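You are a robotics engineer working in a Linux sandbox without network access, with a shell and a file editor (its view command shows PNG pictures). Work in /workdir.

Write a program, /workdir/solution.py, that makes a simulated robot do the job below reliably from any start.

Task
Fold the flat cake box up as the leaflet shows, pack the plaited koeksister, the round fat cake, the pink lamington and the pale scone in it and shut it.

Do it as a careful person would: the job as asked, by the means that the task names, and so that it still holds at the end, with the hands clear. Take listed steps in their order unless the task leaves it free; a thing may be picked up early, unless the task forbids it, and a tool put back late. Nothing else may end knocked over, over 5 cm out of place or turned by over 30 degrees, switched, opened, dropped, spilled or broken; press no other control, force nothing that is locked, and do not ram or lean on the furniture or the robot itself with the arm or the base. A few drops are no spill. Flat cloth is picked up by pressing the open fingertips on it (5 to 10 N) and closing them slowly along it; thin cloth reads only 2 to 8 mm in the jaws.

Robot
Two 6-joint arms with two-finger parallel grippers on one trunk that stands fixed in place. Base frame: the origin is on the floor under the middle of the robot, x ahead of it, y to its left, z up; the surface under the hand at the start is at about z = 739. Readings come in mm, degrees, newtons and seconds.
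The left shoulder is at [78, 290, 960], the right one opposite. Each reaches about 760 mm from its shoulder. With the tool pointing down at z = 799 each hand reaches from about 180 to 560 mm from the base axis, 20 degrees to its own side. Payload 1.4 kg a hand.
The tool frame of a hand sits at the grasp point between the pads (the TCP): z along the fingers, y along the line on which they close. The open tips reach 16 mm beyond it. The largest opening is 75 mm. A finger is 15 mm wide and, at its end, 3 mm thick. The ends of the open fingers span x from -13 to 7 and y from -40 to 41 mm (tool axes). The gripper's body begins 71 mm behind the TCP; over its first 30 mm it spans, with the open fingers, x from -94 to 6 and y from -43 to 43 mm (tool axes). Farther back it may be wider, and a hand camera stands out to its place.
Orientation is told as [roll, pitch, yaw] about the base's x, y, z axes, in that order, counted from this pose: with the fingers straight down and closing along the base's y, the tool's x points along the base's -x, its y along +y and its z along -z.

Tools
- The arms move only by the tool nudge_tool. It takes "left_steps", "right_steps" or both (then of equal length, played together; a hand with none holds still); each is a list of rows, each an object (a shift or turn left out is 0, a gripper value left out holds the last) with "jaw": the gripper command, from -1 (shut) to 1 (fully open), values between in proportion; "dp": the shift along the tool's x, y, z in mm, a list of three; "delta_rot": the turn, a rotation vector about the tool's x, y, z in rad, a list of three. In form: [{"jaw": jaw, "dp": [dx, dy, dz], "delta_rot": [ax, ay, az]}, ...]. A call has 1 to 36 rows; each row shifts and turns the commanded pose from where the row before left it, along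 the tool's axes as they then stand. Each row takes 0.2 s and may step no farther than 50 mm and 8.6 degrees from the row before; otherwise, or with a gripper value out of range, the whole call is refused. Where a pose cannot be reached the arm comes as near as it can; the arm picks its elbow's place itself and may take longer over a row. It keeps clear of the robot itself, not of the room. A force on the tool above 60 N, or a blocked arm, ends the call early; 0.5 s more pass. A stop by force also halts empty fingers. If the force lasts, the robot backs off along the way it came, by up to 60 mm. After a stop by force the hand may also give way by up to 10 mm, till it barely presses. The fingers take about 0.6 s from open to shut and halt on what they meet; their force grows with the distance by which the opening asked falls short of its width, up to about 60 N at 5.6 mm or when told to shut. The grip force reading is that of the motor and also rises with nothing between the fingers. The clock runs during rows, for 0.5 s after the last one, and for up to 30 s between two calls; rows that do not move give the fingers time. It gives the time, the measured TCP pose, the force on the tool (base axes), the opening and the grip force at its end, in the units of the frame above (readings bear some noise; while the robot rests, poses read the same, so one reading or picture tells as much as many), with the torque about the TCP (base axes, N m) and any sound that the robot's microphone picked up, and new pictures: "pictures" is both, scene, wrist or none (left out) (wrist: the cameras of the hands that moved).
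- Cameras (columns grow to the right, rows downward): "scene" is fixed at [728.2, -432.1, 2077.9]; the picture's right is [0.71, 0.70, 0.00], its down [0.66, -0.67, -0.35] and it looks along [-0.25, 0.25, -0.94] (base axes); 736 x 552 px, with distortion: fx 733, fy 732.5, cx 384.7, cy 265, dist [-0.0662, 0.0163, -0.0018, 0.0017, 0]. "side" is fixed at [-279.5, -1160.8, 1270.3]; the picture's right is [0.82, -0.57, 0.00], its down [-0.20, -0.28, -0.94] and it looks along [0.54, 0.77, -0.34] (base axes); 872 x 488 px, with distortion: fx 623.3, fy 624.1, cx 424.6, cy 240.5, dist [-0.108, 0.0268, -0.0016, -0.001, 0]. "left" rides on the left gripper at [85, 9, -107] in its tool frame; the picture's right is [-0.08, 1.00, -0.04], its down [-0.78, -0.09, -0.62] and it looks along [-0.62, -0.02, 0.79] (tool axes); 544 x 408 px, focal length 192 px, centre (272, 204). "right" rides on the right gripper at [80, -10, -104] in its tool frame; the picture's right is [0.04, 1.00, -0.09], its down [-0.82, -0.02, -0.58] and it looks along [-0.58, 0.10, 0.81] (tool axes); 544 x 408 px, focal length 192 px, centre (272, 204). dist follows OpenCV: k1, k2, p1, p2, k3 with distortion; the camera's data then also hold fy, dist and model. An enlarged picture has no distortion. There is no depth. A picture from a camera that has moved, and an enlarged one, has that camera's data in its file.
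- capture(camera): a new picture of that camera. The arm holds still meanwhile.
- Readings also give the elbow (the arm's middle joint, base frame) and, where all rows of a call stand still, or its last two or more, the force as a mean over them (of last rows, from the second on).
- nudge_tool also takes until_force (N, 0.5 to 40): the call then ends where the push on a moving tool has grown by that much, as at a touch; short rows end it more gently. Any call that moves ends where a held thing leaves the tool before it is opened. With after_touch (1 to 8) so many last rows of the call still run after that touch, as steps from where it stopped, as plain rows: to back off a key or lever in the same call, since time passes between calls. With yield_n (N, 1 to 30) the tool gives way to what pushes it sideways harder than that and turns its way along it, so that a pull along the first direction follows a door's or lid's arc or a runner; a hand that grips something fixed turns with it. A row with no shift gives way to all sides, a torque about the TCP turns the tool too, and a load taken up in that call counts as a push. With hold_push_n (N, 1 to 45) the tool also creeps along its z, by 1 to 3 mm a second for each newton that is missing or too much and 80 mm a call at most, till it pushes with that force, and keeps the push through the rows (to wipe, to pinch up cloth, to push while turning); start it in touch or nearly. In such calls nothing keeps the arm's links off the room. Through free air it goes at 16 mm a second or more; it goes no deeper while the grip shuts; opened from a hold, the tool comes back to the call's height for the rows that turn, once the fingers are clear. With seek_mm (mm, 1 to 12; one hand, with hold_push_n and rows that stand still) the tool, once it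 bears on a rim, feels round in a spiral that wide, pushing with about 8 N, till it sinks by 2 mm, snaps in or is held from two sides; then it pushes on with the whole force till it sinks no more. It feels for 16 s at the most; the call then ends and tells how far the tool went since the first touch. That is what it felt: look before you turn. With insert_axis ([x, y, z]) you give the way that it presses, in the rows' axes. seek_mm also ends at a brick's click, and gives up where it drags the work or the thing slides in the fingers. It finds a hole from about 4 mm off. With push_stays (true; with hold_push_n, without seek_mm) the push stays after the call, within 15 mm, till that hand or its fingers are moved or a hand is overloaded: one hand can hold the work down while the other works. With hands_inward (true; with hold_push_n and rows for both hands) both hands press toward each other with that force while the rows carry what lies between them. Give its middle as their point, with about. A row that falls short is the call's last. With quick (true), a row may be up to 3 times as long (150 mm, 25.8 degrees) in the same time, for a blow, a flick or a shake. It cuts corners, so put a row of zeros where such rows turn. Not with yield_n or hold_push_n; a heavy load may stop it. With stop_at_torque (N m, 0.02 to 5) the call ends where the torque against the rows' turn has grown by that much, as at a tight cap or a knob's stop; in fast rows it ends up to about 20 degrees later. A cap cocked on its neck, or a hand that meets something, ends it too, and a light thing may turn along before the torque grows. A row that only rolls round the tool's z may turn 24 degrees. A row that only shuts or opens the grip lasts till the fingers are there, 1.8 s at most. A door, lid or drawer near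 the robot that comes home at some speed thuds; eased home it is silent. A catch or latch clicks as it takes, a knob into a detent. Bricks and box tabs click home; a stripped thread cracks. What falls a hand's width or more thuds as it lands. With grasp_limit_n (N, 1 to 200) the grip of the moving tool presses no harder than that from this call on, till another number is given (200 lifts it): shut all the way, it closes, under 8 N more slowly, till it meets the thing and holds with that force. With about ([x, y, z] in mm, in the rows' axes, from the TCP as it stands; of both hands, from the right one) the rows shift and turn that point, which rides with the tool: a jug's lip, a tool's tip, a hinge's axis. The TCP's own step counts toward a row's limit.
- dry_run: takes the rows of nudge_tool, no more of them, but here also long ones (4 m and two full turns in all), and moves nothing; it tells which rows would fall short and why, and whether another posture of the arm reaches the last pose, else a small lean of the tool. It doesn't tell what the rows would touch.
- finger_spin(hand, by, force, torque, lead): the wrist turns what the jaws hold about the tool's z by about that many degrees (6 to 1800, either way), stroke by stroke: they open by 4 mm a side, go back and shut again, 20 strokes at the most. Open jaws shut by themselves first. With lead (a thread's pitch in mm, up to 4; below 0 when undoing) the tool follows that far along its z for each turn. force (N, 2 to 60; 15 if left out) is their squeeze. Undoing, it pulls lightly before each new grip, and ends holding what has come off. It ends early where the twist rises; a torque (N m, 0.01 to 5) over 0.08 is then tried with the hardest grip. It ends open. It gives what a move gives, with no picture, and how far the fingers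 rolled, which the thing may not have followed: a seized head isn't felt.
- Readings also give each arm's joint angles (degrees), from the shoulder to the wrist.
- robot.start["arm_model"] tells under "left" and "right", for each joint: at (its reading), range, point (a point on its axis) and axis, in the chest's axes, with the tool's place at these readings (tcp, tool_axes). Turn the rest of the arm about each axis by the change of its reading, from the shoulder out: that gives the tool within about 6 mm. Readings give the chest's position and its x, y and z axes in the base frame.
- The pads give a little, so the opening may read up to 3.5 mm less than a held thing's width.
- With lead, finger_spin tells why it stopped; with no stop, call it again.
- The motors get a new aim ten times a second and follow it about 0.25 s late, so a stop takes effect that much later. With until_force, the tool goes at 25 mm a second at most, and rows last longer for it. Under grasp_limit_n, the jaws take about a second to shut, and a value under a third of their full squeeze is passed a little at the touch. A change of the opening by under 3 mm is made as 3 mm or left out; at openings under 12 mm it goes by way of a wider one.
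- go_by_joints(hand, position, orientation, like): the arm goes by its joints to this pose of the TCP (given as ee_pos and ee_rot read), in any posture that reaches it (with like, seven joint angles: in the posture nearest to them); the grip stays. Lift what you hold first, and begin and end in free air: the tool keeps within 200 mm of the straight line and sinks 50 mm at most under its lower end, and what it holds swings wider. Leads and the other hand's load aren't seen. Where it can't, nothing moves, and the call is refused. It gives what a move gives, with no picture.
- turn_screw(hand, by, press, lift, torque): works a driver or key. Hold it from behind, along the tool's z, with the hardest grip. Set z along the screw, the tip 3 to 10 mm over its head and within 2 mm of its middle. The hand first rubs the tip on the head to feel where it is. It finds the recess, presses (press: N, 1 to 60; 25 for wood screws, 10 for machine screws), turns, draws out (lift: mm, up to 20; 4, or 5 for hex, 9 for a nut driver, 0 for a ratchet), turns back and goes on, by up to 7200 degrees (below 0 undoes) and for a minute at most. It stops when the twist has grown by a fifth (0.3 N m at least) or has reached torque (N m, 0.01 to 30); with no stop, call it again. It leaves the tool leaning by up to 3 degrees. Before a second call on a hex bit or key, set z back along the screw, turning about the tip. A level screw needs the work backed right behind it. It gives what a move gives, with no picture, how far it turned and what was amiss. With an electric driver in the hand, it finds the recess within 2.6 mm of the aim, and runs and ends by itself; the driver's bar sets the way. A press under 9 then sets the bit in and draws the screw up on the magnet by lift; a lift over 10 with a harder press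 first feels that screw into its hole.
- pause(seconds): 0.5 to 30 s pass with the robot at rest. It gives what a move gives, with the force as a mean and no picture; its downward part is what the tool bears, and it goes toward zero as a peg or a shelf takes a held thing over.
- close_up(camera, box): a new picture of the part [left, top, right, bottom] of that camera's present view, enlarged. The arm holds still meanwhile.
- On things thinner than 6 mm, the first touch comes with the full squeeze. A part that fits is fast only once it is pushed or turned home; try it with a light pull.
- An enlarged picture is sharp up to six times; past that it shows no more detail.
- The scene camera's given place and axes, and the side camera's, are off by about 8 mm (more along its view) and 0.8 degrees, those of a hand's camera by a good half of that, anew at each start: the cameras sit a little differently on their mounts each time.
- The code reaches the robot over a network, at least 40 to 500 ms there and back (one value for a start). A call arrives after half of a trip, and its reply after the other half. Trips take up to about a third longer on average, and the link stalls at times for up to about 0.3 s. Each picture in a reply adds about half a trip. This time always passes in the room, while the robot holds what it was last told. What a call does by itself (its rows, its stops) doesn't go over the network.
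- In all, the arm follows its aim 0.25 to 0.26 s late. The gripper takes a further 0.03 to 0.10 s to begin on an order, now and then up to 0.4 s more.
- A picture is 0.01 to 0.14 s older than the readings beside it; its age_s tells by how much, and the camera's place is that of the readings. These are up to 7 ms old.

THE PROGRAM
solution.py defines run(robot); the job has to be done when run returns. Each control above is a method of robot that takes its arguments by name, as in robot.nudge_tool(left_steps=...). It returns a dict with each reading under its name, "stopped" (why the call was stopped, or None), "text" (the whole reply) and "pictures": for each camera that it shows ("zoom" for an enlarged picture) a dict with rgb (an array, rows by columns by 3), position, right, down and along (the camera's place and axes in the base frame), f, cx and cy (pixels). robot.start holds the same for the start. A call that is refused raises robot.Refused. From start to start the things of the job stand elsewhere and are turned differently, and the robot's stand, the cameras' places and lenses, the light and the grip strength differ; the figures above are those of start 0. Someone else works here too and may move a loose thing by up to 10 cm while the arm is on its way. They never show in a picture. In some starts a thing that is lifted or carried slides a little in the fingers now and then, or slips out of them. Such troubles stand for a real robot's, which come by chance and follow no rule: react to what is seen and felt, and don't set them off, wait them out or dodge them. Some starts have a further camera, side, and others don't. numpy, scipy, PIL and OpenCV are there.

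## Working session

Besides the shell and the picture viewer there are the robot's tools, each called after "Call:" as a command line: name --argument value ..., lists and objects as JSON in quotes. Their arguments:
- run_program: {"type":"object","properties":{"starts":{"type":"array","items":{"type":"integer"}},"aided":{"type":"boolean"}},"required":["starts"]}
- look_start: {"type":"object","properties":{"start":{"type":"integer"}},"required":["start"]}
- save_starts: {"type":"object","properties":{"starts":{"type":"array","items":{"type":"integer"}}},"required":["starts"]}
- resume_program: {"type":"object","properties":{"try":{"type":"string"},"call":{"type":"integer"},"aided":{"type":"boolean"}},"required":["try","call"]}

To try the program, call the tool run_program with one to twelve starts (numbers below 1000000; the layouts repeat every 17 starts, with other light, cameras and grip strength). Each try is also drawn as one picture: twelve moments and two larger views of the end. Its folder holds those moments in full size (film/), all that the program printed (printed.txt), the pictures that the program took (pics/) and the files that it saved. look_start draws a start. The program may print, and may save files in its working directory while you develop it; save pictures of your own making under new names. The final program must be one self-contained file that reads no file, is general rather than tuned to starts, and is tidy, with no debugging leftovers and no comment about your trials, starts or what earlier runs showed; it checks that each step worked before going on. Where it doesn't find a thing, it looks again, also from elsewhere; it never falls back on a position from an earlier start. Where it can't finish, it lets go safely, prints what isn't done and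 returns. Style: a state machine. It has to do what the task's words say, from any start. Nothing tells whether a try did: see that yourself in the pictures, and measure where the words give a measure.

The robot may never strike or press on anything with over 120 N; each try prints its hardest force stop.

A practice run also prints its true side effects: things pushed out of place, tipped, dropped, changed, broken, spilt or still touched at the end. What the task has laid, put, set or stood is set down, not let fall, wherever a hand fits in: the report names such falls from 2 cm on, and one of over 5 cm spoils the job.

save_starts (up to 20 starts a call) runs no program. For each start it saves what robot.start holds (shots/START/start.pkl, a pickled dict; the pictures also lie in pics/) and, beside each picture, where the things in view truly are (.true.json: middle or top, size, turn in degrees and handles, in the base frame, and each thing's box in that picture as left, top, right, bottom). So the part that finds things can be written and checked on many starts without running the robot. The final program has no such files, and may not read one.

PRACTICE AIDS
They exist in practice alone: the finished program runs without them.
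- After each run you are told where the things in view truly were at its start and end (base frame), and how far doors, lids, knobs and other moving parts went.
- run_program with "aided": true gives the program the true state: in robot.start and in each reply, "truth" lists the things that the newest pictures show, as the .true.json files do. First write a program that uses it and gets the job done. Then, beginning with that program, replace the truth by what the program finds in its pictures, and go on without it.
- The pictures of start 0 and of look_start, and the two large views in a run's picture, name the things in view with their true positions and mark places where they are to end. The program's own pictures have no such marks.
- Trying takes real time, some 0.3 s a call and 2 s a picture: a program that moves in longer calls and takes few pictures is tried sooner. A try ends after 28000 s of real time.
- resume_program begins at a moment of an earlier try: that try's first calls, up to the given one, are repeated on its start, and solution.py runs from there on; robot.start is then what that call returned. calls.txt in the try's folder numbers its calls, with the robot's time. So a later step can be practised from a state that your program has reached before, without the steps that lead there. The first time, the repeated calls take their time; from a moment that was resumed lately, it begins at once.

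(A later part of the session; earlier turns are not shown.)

Call:
run_program --starts '[0,1,2,5,8,12]' --aided true

```text
start 0: the program ran to its end; ended at 771 s after 359 calls; force stops 0; side effects: none; picture: runs/057_start0/film.png
truly, at the start (base frame, mm): flat cake box middle [359.0, -237.0, 740.0], turned 178.0 degrees; plaited koeksister middle [391.0, 74.0, 753.0], turned -19.0 degrees; flat cake box inside top [359.0, -239.0, 742.0], turned 178.0 degrees; round fat cake middle [437.0, 127.0, 758.0], turned -175.0 degrees; pink lamington middle [520.0, 161.0, 758.0], turned -27.0 degrees; pale scone middle [551.0, 233.0, 756.0], turned 106.0 degrees; flat cake box front wall middle [362.0, -130.0, 740.0], turned to -0.0 degrees (shut 90.0, open 0.0); flat cake box right front ear middle [250.0, -126.0, 740.0], turned to -0.0 degrees (shut 90.0, open 0.0); flat cake box wall top middle [363.0, -101.0, 740.0], turned to -0.0 degrees (shut 90.0, open 0.0); flat cake box inner wall middle [364.0, -72.0, 740.0], turned to -0.0 degrees (shut 90.0, open 0.0); flat cake box right side middle [247.0, -234.0, 740.0], turned to 0.0 degrees (shut 90.0, open 0.0); flat cake box left front ear middle [474.0, -133.0, 740.0], turned to -0.0 degrees (shut 90.0, open 0.0); flat cake box left side middle [471.0, -240.0, 740.0], turned to 0.0 degrees (shut 90.0, open 0.0); flat cake box back wall middle [356.0, -344.0, 740.0], turned to -0.0 degrees (shut 90.0, open 0.0); flat cake box right back ear middle [244.0, -340.0, 740.0], turned to 0.0 degrees (shut 90.0, open 0.0); enamel cake tray middle [485.0, 144.0, 745.0], turned -49.0 degrees
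truly, at the end (base frame, mm): flat cake box middle [411.0, -124.0, 741.0], turned 177.0 degrees; plaited koeksister middle [391.0, 74.0, 753.0], turned -19.0 degrees; flat cake box inside top [410.0, -126.0, 742.0], turned 177.0 degrees; round fat cake middle [437.0, 127.0, 758.0], turned -175.0 degrees; pink lamington middle [520.0, 161.0, 758.0], turned -27.0 degrees; pale scone middle [551.0, 233.0, 756.0], turned 106.0 degrees; flat cake box right back ear middle [349.0, -198.0, 766.0], turned to 92.5 degrees (shut 90.0, open 0.0); flat cake box right side middle [324.0, -120.0, 766.0], turned to 90.8 degrees (shut 90.0, open 0.0); flat cake box back wall middle [405.0, -231.0, 741.0], turned to 0.0 degrees (shut 90.0, open 0.0); flat cake box right lid wing middle [299.0, -332.0, 741.0], turned to 0.1 degrees (shut 90.0, open 0.0); flat cake box right front ear middle [358.0, -43.0, 766.0], turned to 89.3 degrees (shut 90.0, open 0.0); flat cake box left back ear middle [464.0, -204.0, 766.0], turned to 92.1 degrees (shut 90.0, open 0.0); flat cake box inner wall middle [415.0, -37.0, 798.0], turned to 35.1 degrees (shut 90.0, open 0.0); flat cake box lid middle [400.0, -333.0, 741.0], turned to -0.0 degrees (shut 90.0, open 0.0); flat cake box wall top middle [416.0, -13.0, 784.0], turned to 65.6 degrees (shut 90.0, open 0.0); enamel cake tray middle [485.0, 144.0, 745.0], turned -49.0 degrees
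truly, parts that move: flat cake box front wall turns from 90 (shut) to 0 (open) degrees: -0 at the start, -0.1 to 91.3 on the way, 51.9 at the end; flat cake box right front ear turns from 90 (shut) to 0 (open) degrees: -0 at the start, -75.9 to 157.9 on the way, 89.3 at the end; flat cake box wall top turns from 90 (shut) to 0 (open) degrees: -0 at the start, -0 to 122 on the way, 65.6 at the end; flat cake box inner wall turns from 90 (shut) to 0 (open) degrees: -0 at the start, -0 to 61.8 on the way, 35.1 at the end; flat cake box right side turns from 90 (shut) to 0 (open) degrees: 0 at the start, 0 to 160.2 on the way, 90.8 at the end; flat cake box left front ear turns from 90 (shut) to 0 (open) degrees: -0 at the start, -73 to 154.4 on the way, 89 at the end; flat cake box left side turns from 90 (shut) to 0 (open) degrees: 0 at the start, 0 to 159.3 on the way, 90.7 at the end; flat cake box back wall turns from 90 (shut) to 0 (open) degrees: -0 at the start, -0.8 to 2.7 on the way, 0 at the end
fold_front trouble: the left arm stopped: stopped in row 2 (left hand): the held thing left the tool; the commanded pose is now the measured one
gave up fold_front

start 1: the program ran to its end; ended at 551 s after 272 calls; force stops 0; side effects: none; picture: runs/057_start1/film.png
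truly, at the start (base frame, mm): flat cake box middle [426.0, -342.0, 749.0], turned -172.0 degrees; plaited koeksister middle [651.0, 99.0, 761.0], turned -180.0 degrees; flat cake box inside top [427.0, -344.0, 751.0], turned -172.0 degrees; round fat cake middle [747.0, -108.0, 766.0], turned -147.0 degrees; pink lamington middle [719.0, -52.0, 766.0], turned -142.0 degrees; pale scone middle [674.0, 20.0, 766.0], turned 75.0 degrees; flat cake box right front ear middle [301.0, -251.0, 749.0], turned to -0.0 degrees (shut 90.0, open 0.0); flat cake box front wall middle [412.0, -236.0, 749.0], turned to -0.0 degrees (shut 90.0, open 0.0); flat cake box wall top middle [408.0, -207.0, 749.0], turned to -0.0 degrees (shut 90.0, open 0.0); flat cake box inner wall middle [404.0, -179.0, 749.0], turned to -0.0 degrees (shut 90.0, open 0.0); flat cake box right side middle [315.0, -358.0, 749.0], turned to 0.0 degrees (shut 90.0, open 0.0); flat cake box left front ear middle [523.0, -220.0, 749.0], turned to -0.0 degrees (shut 90.0, open 0.0); flat cake box right back ear middle [330.0, -463.0, 749.0], turned to 0.0 degrees (shut 90.0, open 0.0); flat cake box left side middle [538.0, -327.0, 749.0], turned to 0.0 degrees (shut 90.0, open 0.0); flat cake box back wall middle [441.0, -448.0, 749.0], turned to -0.0 degrees (shut 90.0, open 0.0); flat cake box left back ear middle [552.0, -433.0, 749.0], turned to 0.0 degrees (shut 90.0, open 0.0)
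truly, at the end (base frame, mm): flat cake box middle [408.0, -251.0, 749.0], turned -174.0 degrees; plaited koeksister middle [651.0, 99.0, 761.0], turned -180.0 degrees; flat cake box inside top [408.0, -253.0, 751.0], turned -174.0 degrees; round fat cake middle [747.0, -108.0, 766.0], turned -147.0 degrees; pink lamington middle [719.0, -52.0, 766.0], turned -142.0 degrees; pale scone middle [674.0, 20.0, 766.0], turned 75.0 degrees; flat cake box right side middle [322.0, -260.0, 775.0], turned to 89.0 degrees (shut 90.0, open 0.0); flat cake box right back ear middle [358.0, -334.0, 775.0], turned to 92.6 degrees (shut 90.0, open 0.0); flat cake box right front ear middle [343.0, -181.0, 775.0], turned to 92.8 degrees (shut 90.0, open 0.0); flat cake box back wall middle [419.0, -358.0, 749.0], turned to -0.0 degrees (shut 90.0, open 0.0); flat cake box left back ear middle [474.0, -323.0, 775.0], turned to 90.3 degrees (shut 90.0, open 0.0); flat cake box right lid wing middle [330.0, -473.0, 749.0], turned to 0.2 degrees (shut 90.0, open 0.0); flat cake box front wall middle [397.0, -144.0, 749.0], turned to 0.2 degrees (shut 90.0, open 0.0); flat cake box left front ear middle [457.0, -165.0, 775.0], turned to 86.3 degrees (shut 90.0, open 0.0); flat cake box left side middle [495.0, -242.0, 775.0], turned to 89.1 degrees (shut 90.0, open 0.0); flat cake box wall top middle [394.0, -116.0, 749.0], turned to -0.0 degrees (shut 90.0, open 0.0)
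truly, parts that move: flat cake box right front ear turns from 90 (shut) to 0 (open) degrees: -0 at the start, -75.3 to 157.9 on the way, 92.8 at the end; flat cake box front wall turns from 90 (shut) to 0 (open) degrees: -0 at the start, -0 to 1.1 on the way, 0.2 at the end; flat cake box wall top turns from 90 (shut) to 0 (open) degrees: -0 at the start, -0 to -0 on the way, -0 at the end; flat cake box inner wall turns from 90 (shut) to 0 (open) degrees: -0 at the start, -0 to -0 on the way, -0 at the end; flat cake box right side turns from 90 (shut) to 0 (open) degrees: 0 at the start, 0 to 160.1 on the way, 89 at the end; flat cake box left front ear turns from 90 (shut) to 0 (open) degrees: -0 at the start, -78.9 to 148.9 on the way, 86.3 at the end; flat cake box right back ear turns from 90 (shut) to 0 (open) degrees: 0 at the start, -75.3 to 156.8 on the way, 92.6 at the end; flat cake box left side turns from 90 (shut) to 0 (open) degrees: 0 at the start, 0 to 161.2 on the way, 89.1 at the end
gave up fold_ears

start 2: the program ran to its end; ended at 387 s after 205 calls; force stops 0; side effects: none; picture: runs/057_start2/film.png
truly, at the start (base frame, mm): flat cake box middle [440.0, -336.0, 746.0], turned -160.0 degrees; plaited koeksister middle [653.0, 31.0, 758.0], turned -113.0 degrees; flat cake box inside top [441.0, -338.0, 748.0], turned -160.0 degrees; round fat cake middle [463.0, 109.0, 762.0], turned -59.0 degrees; pink lamington middle [546.0, 112.0, 761.0], turned 124.0 degrees; pale scone middle [577.0, 49.0, 762.0], turned 4.0 degrees; flat cake box inner wall middle [383.0, -182.0, 746.0], turned to -0.0 degrees (shut 90.0, open 0.0); flat cake box wall top middle [393.0, -209.0, 746.0], turned to -0.0 degrees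 (shut 90.0, open 0.0); flat cake box right front ear middle [298.0, -274.0, 746.0], turned to -0.0 degrees (shut 90.0, open 0.0); flat cake box front wall middle [403.0, -236.0, 746.0], turned to -0.0 degrees (shut 90.0, open 0.0); flat cake box right side middle [335.0, -375.0, 746.0], turned to 0.0 degrees (shut 90.0, open 0.0); flat cake box left front ear middle [508.0, -197.0, 746.0], turned to -0.0 degrees (shut 90.0, open 0.0); flat cake box left side middle [545.0, -298.0, 746.0], turned to 0.0 degrees (shut 90.0, open 0.0); flat cake box right back ear middle [372.0, -475.0, 746.0], turned to 0.0 degrees (shut 90.0, open 0.0); flat cake box back wall middle [477.0, -437.0, 746.0], turned to -0.0 degrees (shut 90.0, open 0.0); flat cake box left back ear middle [582.0, -398.0, 746.0], turned to 0.0 degrees (shut 90.0, open 0.0)
truly, at the end (base frame, mm): flat cake box middle [418.0, -262.0, 746.0], turned 179.0 degrees; plaited koeksister middle [653.0, 31.0, 758.0], turned -113.0 degrees; flat cake box inside top [418.0, -264.0, 748.0], turned 179.0 degrees; round fat cake middle [463.0, 109.0, 762.0], turned -59.0 degrees; pink lamington middle [546.0, 112.0, 761.0], turned 124.0 degrees; pale scone middle [577.0, 49.0, 762.0], turned 4.0 degrees; flat cake box right front ear middle [315.0, -161.0, 773.0], turned to -43.0 degrees (shut 90.0, open 0.0); flat cake box right side middle [334.0, -261.0, 772.0], turned to 94.9 degrees (shut 90.0, open 0.0); flat cake box right back ear middle [313.0, -359.0, 773.0], turned to -43.2 degrees (shut 90.0, open 0.0); flat cake box front wall middle [420.0, -155.0, 746.0], turned to 0.1 degrees (shut 90.0, open 0.0); flat cake box wall top middle [420.0, -126.0, 746.0], turned to -0.0 degrees (shut 90.0, open 0.0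); flat cake box inner wall middle [420.0, -97.0, 746.0], turned to -0.0 degrees (shut 90.0, open 0.0); flat cake box back wall middle [417.0, -369.0, 746.0], turned to 0.0 degrees (shut 90.0, open 0.0); flat cake box right lid wing middle [314.0, -473.0, 746.0], turned to 0.0 degrees (shut 90.0, open 0.0); flat cake box left side middle [530.0, -263.0, 750.0], turned to 9.6 degrees (shut 90.0, open 0.0); flat cake box lid middle [415.0, -471.0, 746.0], turned to -0.0 degrees (shut 90.0, open 0.0)
truly, parts that move: flat cake box inner wall turns from 90 (shut) to 0 (open) degrees: -0 at the start, -0 to -0 on the way, -0 at the end; flat cake box wall top turns from 90 (shut) to 0 (open) degrees: -0 at the start, -0 to -0 on the way, -0 at the end; flat cake box right front ear turns from 90 (shut) to 0 (open) degrees: -0 at the start, -78.2 to -0 on the way, -43 at the end; flat cake box front wall turns from 90 (shut) to 0 (open) degrees: -0 at the start, -0 to 0.2 on the way, 0.1 at the end; flat cake box right side turns from 90 (shut) to 0 (open) degrees: 0 at the start, 0 to 160.8 on the way, 94.9 at the end; flat cake box left front ear turns from 90 (shut) to 0 (open) degrees: -0 at the start, -0 to 0.3 on the way, 0.2 at the end; flat cake box left side turns from 90 (shut) to 0 (open) degrees: 0 at the start, 0 to 15.2 on the way, 9.6 at the end; flat cake box right back ear turns from 90 (shut) to 0 (open) degrees: 0 at the start, -78.2 to 0 on the way, -43.2 at the end
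gave up fold_sides

start 5: the program ran to its end; ended at 870 s after 379 calls; force stops 0; side effects: none; picture: runs/057_start5/film.png
truly, at the start (base frame, mm): flat cake box middle [360.0, -262.0, 742.0], turned 174.0 degrees; plaited koeksister middle [382.0, 193.0, 755.0], turned -163.0 degrees; flat cake box inside top [360.0, -264.0, 744.0], turned 174.0 degrees; round fat cake middle [399.0, 135.0, 759.0], turned 60.0 degrees; pink lamington middle [387.0, 46.0, 758.0], turned 20.0 degrees; pale scone middle [406.0, -16.0, 758.0], turned 128.0 degrees; flat cake box front wall middle [372.0, -155.0, 742.0], turned to -0.0 degrees (shut 90.0, open 0.0); flat cake box wall top middle [376.0, -127.0, 742.0], turned to -0.0 degrees (shut 90.0, open 0.0); flat cake box right front ear middle [261.0, -142.0, 742.0], turned to -0.0 degrees (shut 90.0, open 0.0); flat cake box right side middle [249.0, -249.0, 742.0], turned to 0.0 degrees (shut 90.0, open 0.0); flat cake box inner wall middle [379.0, -98.0, 742.0], turned to -0.0 degrees (shut 90.0, open 0.0); flat cake box left front ear middle [484.0, -168.0, 742.0], turned to -0.0 degrees (shut 90.0, open 0.0); flat cake box left side middle [472.0, -274.0, 742.0], turned to 0.0 degrees (shut 90.0, open 0.0); flat cake box back wall middle [348.0, -368.0, 742.0], turned to -0.0 degrees (shut 90.0, open 0.0); flat cake box right back ear middle [237.0, -355.0, 742.0], turned to 0.0 degrees (shut 90.0, open 0.0); flat cake box left back ear middle [460.0, -380.0, 742.0], turned to 0.0 degrees (shut 90.0, open 0.0)
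truly, at the end (base frame, mm): flat cake box middle [390.0, -238.0, 743.0], turned 177.0 degrees; plaited koeksister middle [382.0, 193.0, 755.0], turned -163.0 degrees; flat cake box inside top [390.0, -240.0, 744.0], turned 177.0 degrees; round fat cake middle [399.0, 135.0, 759.0], turned 60.0 degrees; pink lamington middle [387.0, 46.0, 758.0], turned 20.0 degrees; pale scone middle [406.0, -16.0, 758.0], turned 128.0 degrees; flat cake box right lid wing middle [276.0, -445.0, 743.0], turned to 0.0 degrees (shut 90.0, open 0.0); enamel cake tray middle [408.0, 85.0, 747.0], turned -174.0 degrees; flat cake box lid middle [378.0, -447.0, 742.0], turned to 0.0 degrees (shut 90.0, open 0.0); flat cake box lid flap middle [372.0, -544.0, 743.0], turned to 0.0 degrees (shut 90.0, open 0.0); flat cake box right back ear middle [327.0, -313.0, 768.0], turned to 90.4 degrees (shut 90.0, open 0.0); flat cake box back wall middle [384.0, -345.0, 743.0], turned to -0.0 degrees (shut 90.0, open 0.0); flat cake box right side middle [303.0, -233.0, 768.0], turned to 89.6 degrees (shut 90.0, open 0.0); flat cake box left back ear middle [443.0, -320.0, 767.0], turned to 89.8 degrees (shut 90.0, open 0.0); flat cake box left lid wing middle [479.0, -456.0, 743.0], turned to 0.1 degrees (shut 90.0, open 0.0); flat cake box wall top middle [396.0, -126.0, 786.0], turned to 40.7 degrees (shut 90.0, open 0.0)
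truly, parts that move: flat cake box front wall turns from 90 (shut) to 0 (open) degrees: -0 at the start, -0.1 to 90.6 on the way, 52.3 at the end; flat cake box wall top turns from 90 (shut) to 0 (open) degrees: -0 at the start, -0 to 70.8 on the way, 40.7 at the end; flat cake box right front ear turns from 90 (shut) to 0 (open) degrees: -0 at the start, -77 to 156.5 on the way, 88.3 at the end; flat cake box right side turns from 90 (shut) to 0 (open) degrees: 0 at the start, 0 to 160.6 on the way, 89.6 at the end; flat cake box inner wall turns from 90 (shut) to 0 (open) degrees: -0 at the start, -0 to 131 on the way, 77.3 at the end; flat cake box left front ear turns from 90 (shut) to 0 (open) degrees: -0 at the start, -74.1 to 156.4 on the way, 89.6 at the end; flat cake box left side turns from 90 (shut) to 0 (open) degrees: 0 at the start, 0 to 159.7 on the way, 91.4 at the end; flat cake box back wall turns from 90 (shut) to 0 (open) degrees: -0 at the start, -0.7 to 1 on the way, -0 at the end
fold_front trouble: the left arm stopped: stopped in row 1 (left hand): the held thing left the tool; the commanded pose is now the measured one
gave up fold_front

start 8: the program ran to its end; ended at 640 s after 314 calls; force stops 0; side effects: none; picture: runs/057_start8/film.png
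truly, at the start (base frame, mm): flat cake box middle [509.0, -290.0, 742.0], turned 154.0 degrees; plaited koeksister middle [695.0, 43.0, 755.0], turned 102.0 degrees; flat cake box inside top [509.0, -291.0, 743.0], turned 154.0 degrees; round fat cake middle [651.0, 116.0, 758.0], turned -47.0 degrees; pink lamington middle [573.0, 137.0, 758.0], turned 78.0 degrees; pale scone middle [527.0, 196.0, 757.0], turned 67.0 degrees; flat cake box right side middle [409.0, -241.0, 742.0], turned to 0.0 degrees (shut 90.0, open 0.0); flat cake box right front ear middle [456.0, -144.0, 742.0], turned to -0.0 degrees (shut 90.0, open 0.0); flat cake box right back ear middle [362.0, -337.0, 742.0], turned to 0.0 degrees (shut 90.0, open 0.0); flat cake box front wall middle [556.0, -193.0, 742.0], turned to -0.0 degrees (shut 90.0, open 0.0); flat cake box wall top middle [569.0, -167.0, 742.0], turned to -0.0 degrees (shut 90.0, open 0.0); flat cake box inner wall middle [582.0, -142.0, 742.0], turned to -0.0 degrees (shut 90.0, open 0.0); flat cake box back wall middle [462.0, -386.0, 742.0], turned to -0.0 degrees (shut 90.0, open 0.0); flat cake box right lid wing middle [325.0, -436.0, 742.0], turned to 0.0 degrees (shut 90.0, open 0.0); flat cake box lid middle [418.0, -478.0, 742.0], turned to 0.0 degrees (shut 90.0, open 0.0)
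truly, at the end (base frame, mm): flat cake box middle [423.0, -164.0, 742.0], turned 179.0 degrees; plaited koeksister middle [695.0, 43.0, 755.0], turned 102.0 degrees; flat cake box inside top [423.0, -165.0, 743.0], turned 179.0 degrees; round fat cake middle [651.0, 116.0, 758.0], turned -47.0 degrees; pink lamington middle [573.0, 137.0, 758.0], turned 78.0 degrees; pale scone middle [527.0, 196.0, 757.0], turned 67.0 degrees; flat cake box right lid wing middle [319.0, -375.0, 742.0], turned to 0.0 degrees (shut 90.0, open 0.0); flat cake box right back ear middle [364.0, -240.0, 768.0], turned to 91.7 degrees (shut 90.0, open 0.0); flat cake box lid middle [421.0, -373.0, 742.0], turned to 0.2 degrees (shut 90.0, open 0.0); flat cake box right side middle [336.0, -163.0, 767.0], turned to 88.8 degrees (shut 90.0, open 0.0); flat cake box lid flap middle [419.0, -470.0, 742.0], turned to 0.0 degrees (shut 90.0, open 0.0); flat cake box inner wall middle [425.0, -57.0, 808.0], turned to 61.5 degrees (shut 90.0, open 0.0); flat cake box back wall middle [422.0, -271.0, 742.0], turned to -0.3 degrees (shut 90.0, open 0.0); flat cake box wall top middle [425.0, -46.0, 783.0], turned to 9.0 degrees (shut 90.0, open 0.0); flat cake box right front ear middle [366.0, -85.0, 768.0], turned to 89.9 degrees (shut 90.0, open 0.0); flat cake box front wall middle [424.0, -65.0, 761.0], turned to 48.5 degrees (shut 90.0, open 0.0)
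truly, parts that move: flat cake box right side turns from 90 (shut) to 0 (open) degrees: 0 at the start, 0 to 160.9 on the way, 88.8 at the end; flat cake box right front ear turns from 90 (shut) to 0 (open) degrees: -0 at the start, -76.8 to 158.4 on the way, 89.9 at the end; flat cake box right back ear turns from 90 (shut) to 0 (open) degrees: 0 at the start, -76.8 to 157.5 on the way, 91.7 at the end; flat cake box front wall turns from 90 (shut) to 0 (open) degrees: -0 at the start, -0.1 to 90.3 on the way, 48.5 at the end; flat cake box wall top turns from 90 (shut) to 0 (open) degrees: -0 at the start, -0 to 29.1 on the way, 9 at the end; flat cake box inner wall turns from 90 (shut) to 0 (open) degrees: -0 at the start, -0 to 125.3 on the way, 61.5 at the end; flat cake box back wall turns from 90 (shut) to 0 (open) degrees: -0 at the start, -0.7 to 0.4 on the way, -0.3 at the end; flat cake box right lid wing turns from 90 (shut) to 0 (open) degrees: 0 at the start, 0 to 0 on the way, 0 at the end
gave up fold_front

start 12: the program ran to its end; ended at 820 s after 430 calls; force stops 0; side effects: none; picture: runs/057_start12/film.png
truly, at the start (base frame, mm): flat cake box middle [463.0, -175.0, 735.0], turned -163.0 degrees; plaited koeksister middle [635.0, 110.0, 747.0], turned 127.0 degrees; flat cake box inside top [464.0, -177.0, 736.0], turned -163.0 degrees; round fat cake middle [691.0, 167.0, 752.0], turned -79.0 degrees; pink lamington middle [712.0, 267.0, 751.0], turned 123.0 degrees; pale scone middle [787.0, 286.0, 750.0], turned 163.0 degrees; flat cake box right front ear middle [325.0, -104.0, 735.0], turned to -0.0 degrees (shut 90.0, open 0.0); flat cake box front wall middle [433.0, -72.0, 735.0], turned to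 -0.0 degrees (shut 90.0, open 0.0); flat cake box wall top middle [424.0, -44.0, 735.0], turned to -0.0 degrees (shut 90.0, open 0.0); flat cake box right side middle [356.0, -207.0, 735.0], turned to 0.0 degrees (shut 90.0, open 0.0); flat cake box inner wall middle [416.0, -17.0, 735.0], turned to -0.0 degrees (shut 90.0, open 0.0); flat cake box left front ear middle [540.0, -40.0, 735.0], turned to -0.0 degrees (shut 90.0, open 0.0); flat cake box right back ear middle [386.0, -309.0, 735.0], turned to 0.0 degrees (shut 90.0, open 0.0); flat cake box back wall middle [494.0, -278.0, 735.0], turned to -0.0 degrees (shut 90.0, open 0.0); flat cake box left side middle [571.0, -143.0, 735.0], turned to 0.0 degrees (shut 90.0, open 0.0); flat cake box left back ear middle [601.0, -246.0, 735.0], turned to 0.0 degrees (shut 90.0, open 0.0)
truly, at the end (base frame, mm): flat cake box middle [419.0, -140.0, 735.0], turned -180.0 degrees; plaited koeksister middle [635.0, 110.0, 747.0], turned 127.0 degrees; flat cake box inside top [419.0, -141.0, 736.0], turned -180.0 degrees; round fat cake middle [691.0, 167.0, 752.0], turned -79.0 degrees; pink lamington middle [712.0, 267.0, 751.0], turned 123.0 degrees; pale scone middle [787.0, 286.0, 750.0], turned 163.0 degrees; flat cake box right lid wing middle [317.0, -352.0, 735.0], turned to 0.1 degrees (shut 90.0, open 0.0); flat cake box lid flap middle [419.0, -446.0, 735.0], turned to 0.0 degrees (shut 90.0, open 0.0); flat cake box lid middle [419.0, -349.0, 735.0], turned to -0.0 degrees (shut 90.0, open 0.0); flat cake box right back ear middle [361.0, -218.0, 760.0], turned to 90.0 degrees (shut 90.0, open 0.0); flat cake box back wall middle [419.0, -247.0, 735.0], turned to 0.0 degrees (shut 90.0, open 0.0);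 flat cake box left lid wing middle [520.0, -352.0, 735.0], turned to 0.2 degrees (shut 90.0, open 0.0); flat cake box left back ear middle [476.0, -218.0, 759.0], turned to 90.4 degrees (shut 90.0, open 0.0); flat cake box right side middle [332.0, -140.0, 760.0], turned to 91.0 degrees (shut 90.0, open 0.0); flat cake box wall top middle [418.0, -27.0, 779.0], turned to 37.1 degrees (shut 90.0, open 0.0); flat cake box inner wall middle [418.0, -52.0, 786.0], turned to 81.7 degrees (shut 90.0, open 0.0)
truly, parts that move: flat cake box right front ear turns from 90 (shut) to 0 (open) degrees: -0 at the start, -76.1 to 156.8 on the way, 88.8 at the end; flat cake box front wall turns from 90 (shut) to 0 (open) degrees: -0 at the start, -0.1 to 90.7 on the way, 52.3 at the end; flat cake box wall top turns from 90 (shut) to 0 (open) degrees: -0 at the start, -1 to 65.2 on the way, 37.1 at the end; flat cake box right side turns from 90 (shut) to 0 (open) degrees: 0 at the start, 0 to 160.2 on the way, 91 at the end; flat cake box inner wall turns from 90 (shut) to 0 (open) degrees: -0 at the start, -0 to 139.1 on the way, 81.7 at the end; flat cake box left front ear turns from 90 (shut) to 0 (open) degrees: -0 at the start, -75.9 to 151 on the way, 88.9 at the end; flat cake box right back ear turns from 90 (shut) to 0 (open) degrees: 0 at the start, -76 to 155.8 on the way, 90 at the end; flat cake box back wall turns from 90 (shut) to 0 (open) degrees: -0 at the start, -1.4 to 0.7 on the way, 0 at the end
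fold_front trouble: the left arm stopped: stopped in row 2 (left hand): the held thing left the tool; the commanded pose is now the measured one
gave up fold_front
```

```bash
cd /workdir; wc -l dev/k*.py dev/x5.py dev/dbg.py; ls
```

```text
  192 dev/k1_geom.py
  276 dev/k2_vision.py
  339 dev/k3_motion.py
  191 dev/k4_scene.py
  337 dev/k5_fold.py
  173 dev/k6_cakes.py
  251 dev/k7_job.py
   18 dev/x5.py
   72 dev/dbg.py
 1849 total
__pycache__
dev
pics
runs
shots
solution.py
start0
```

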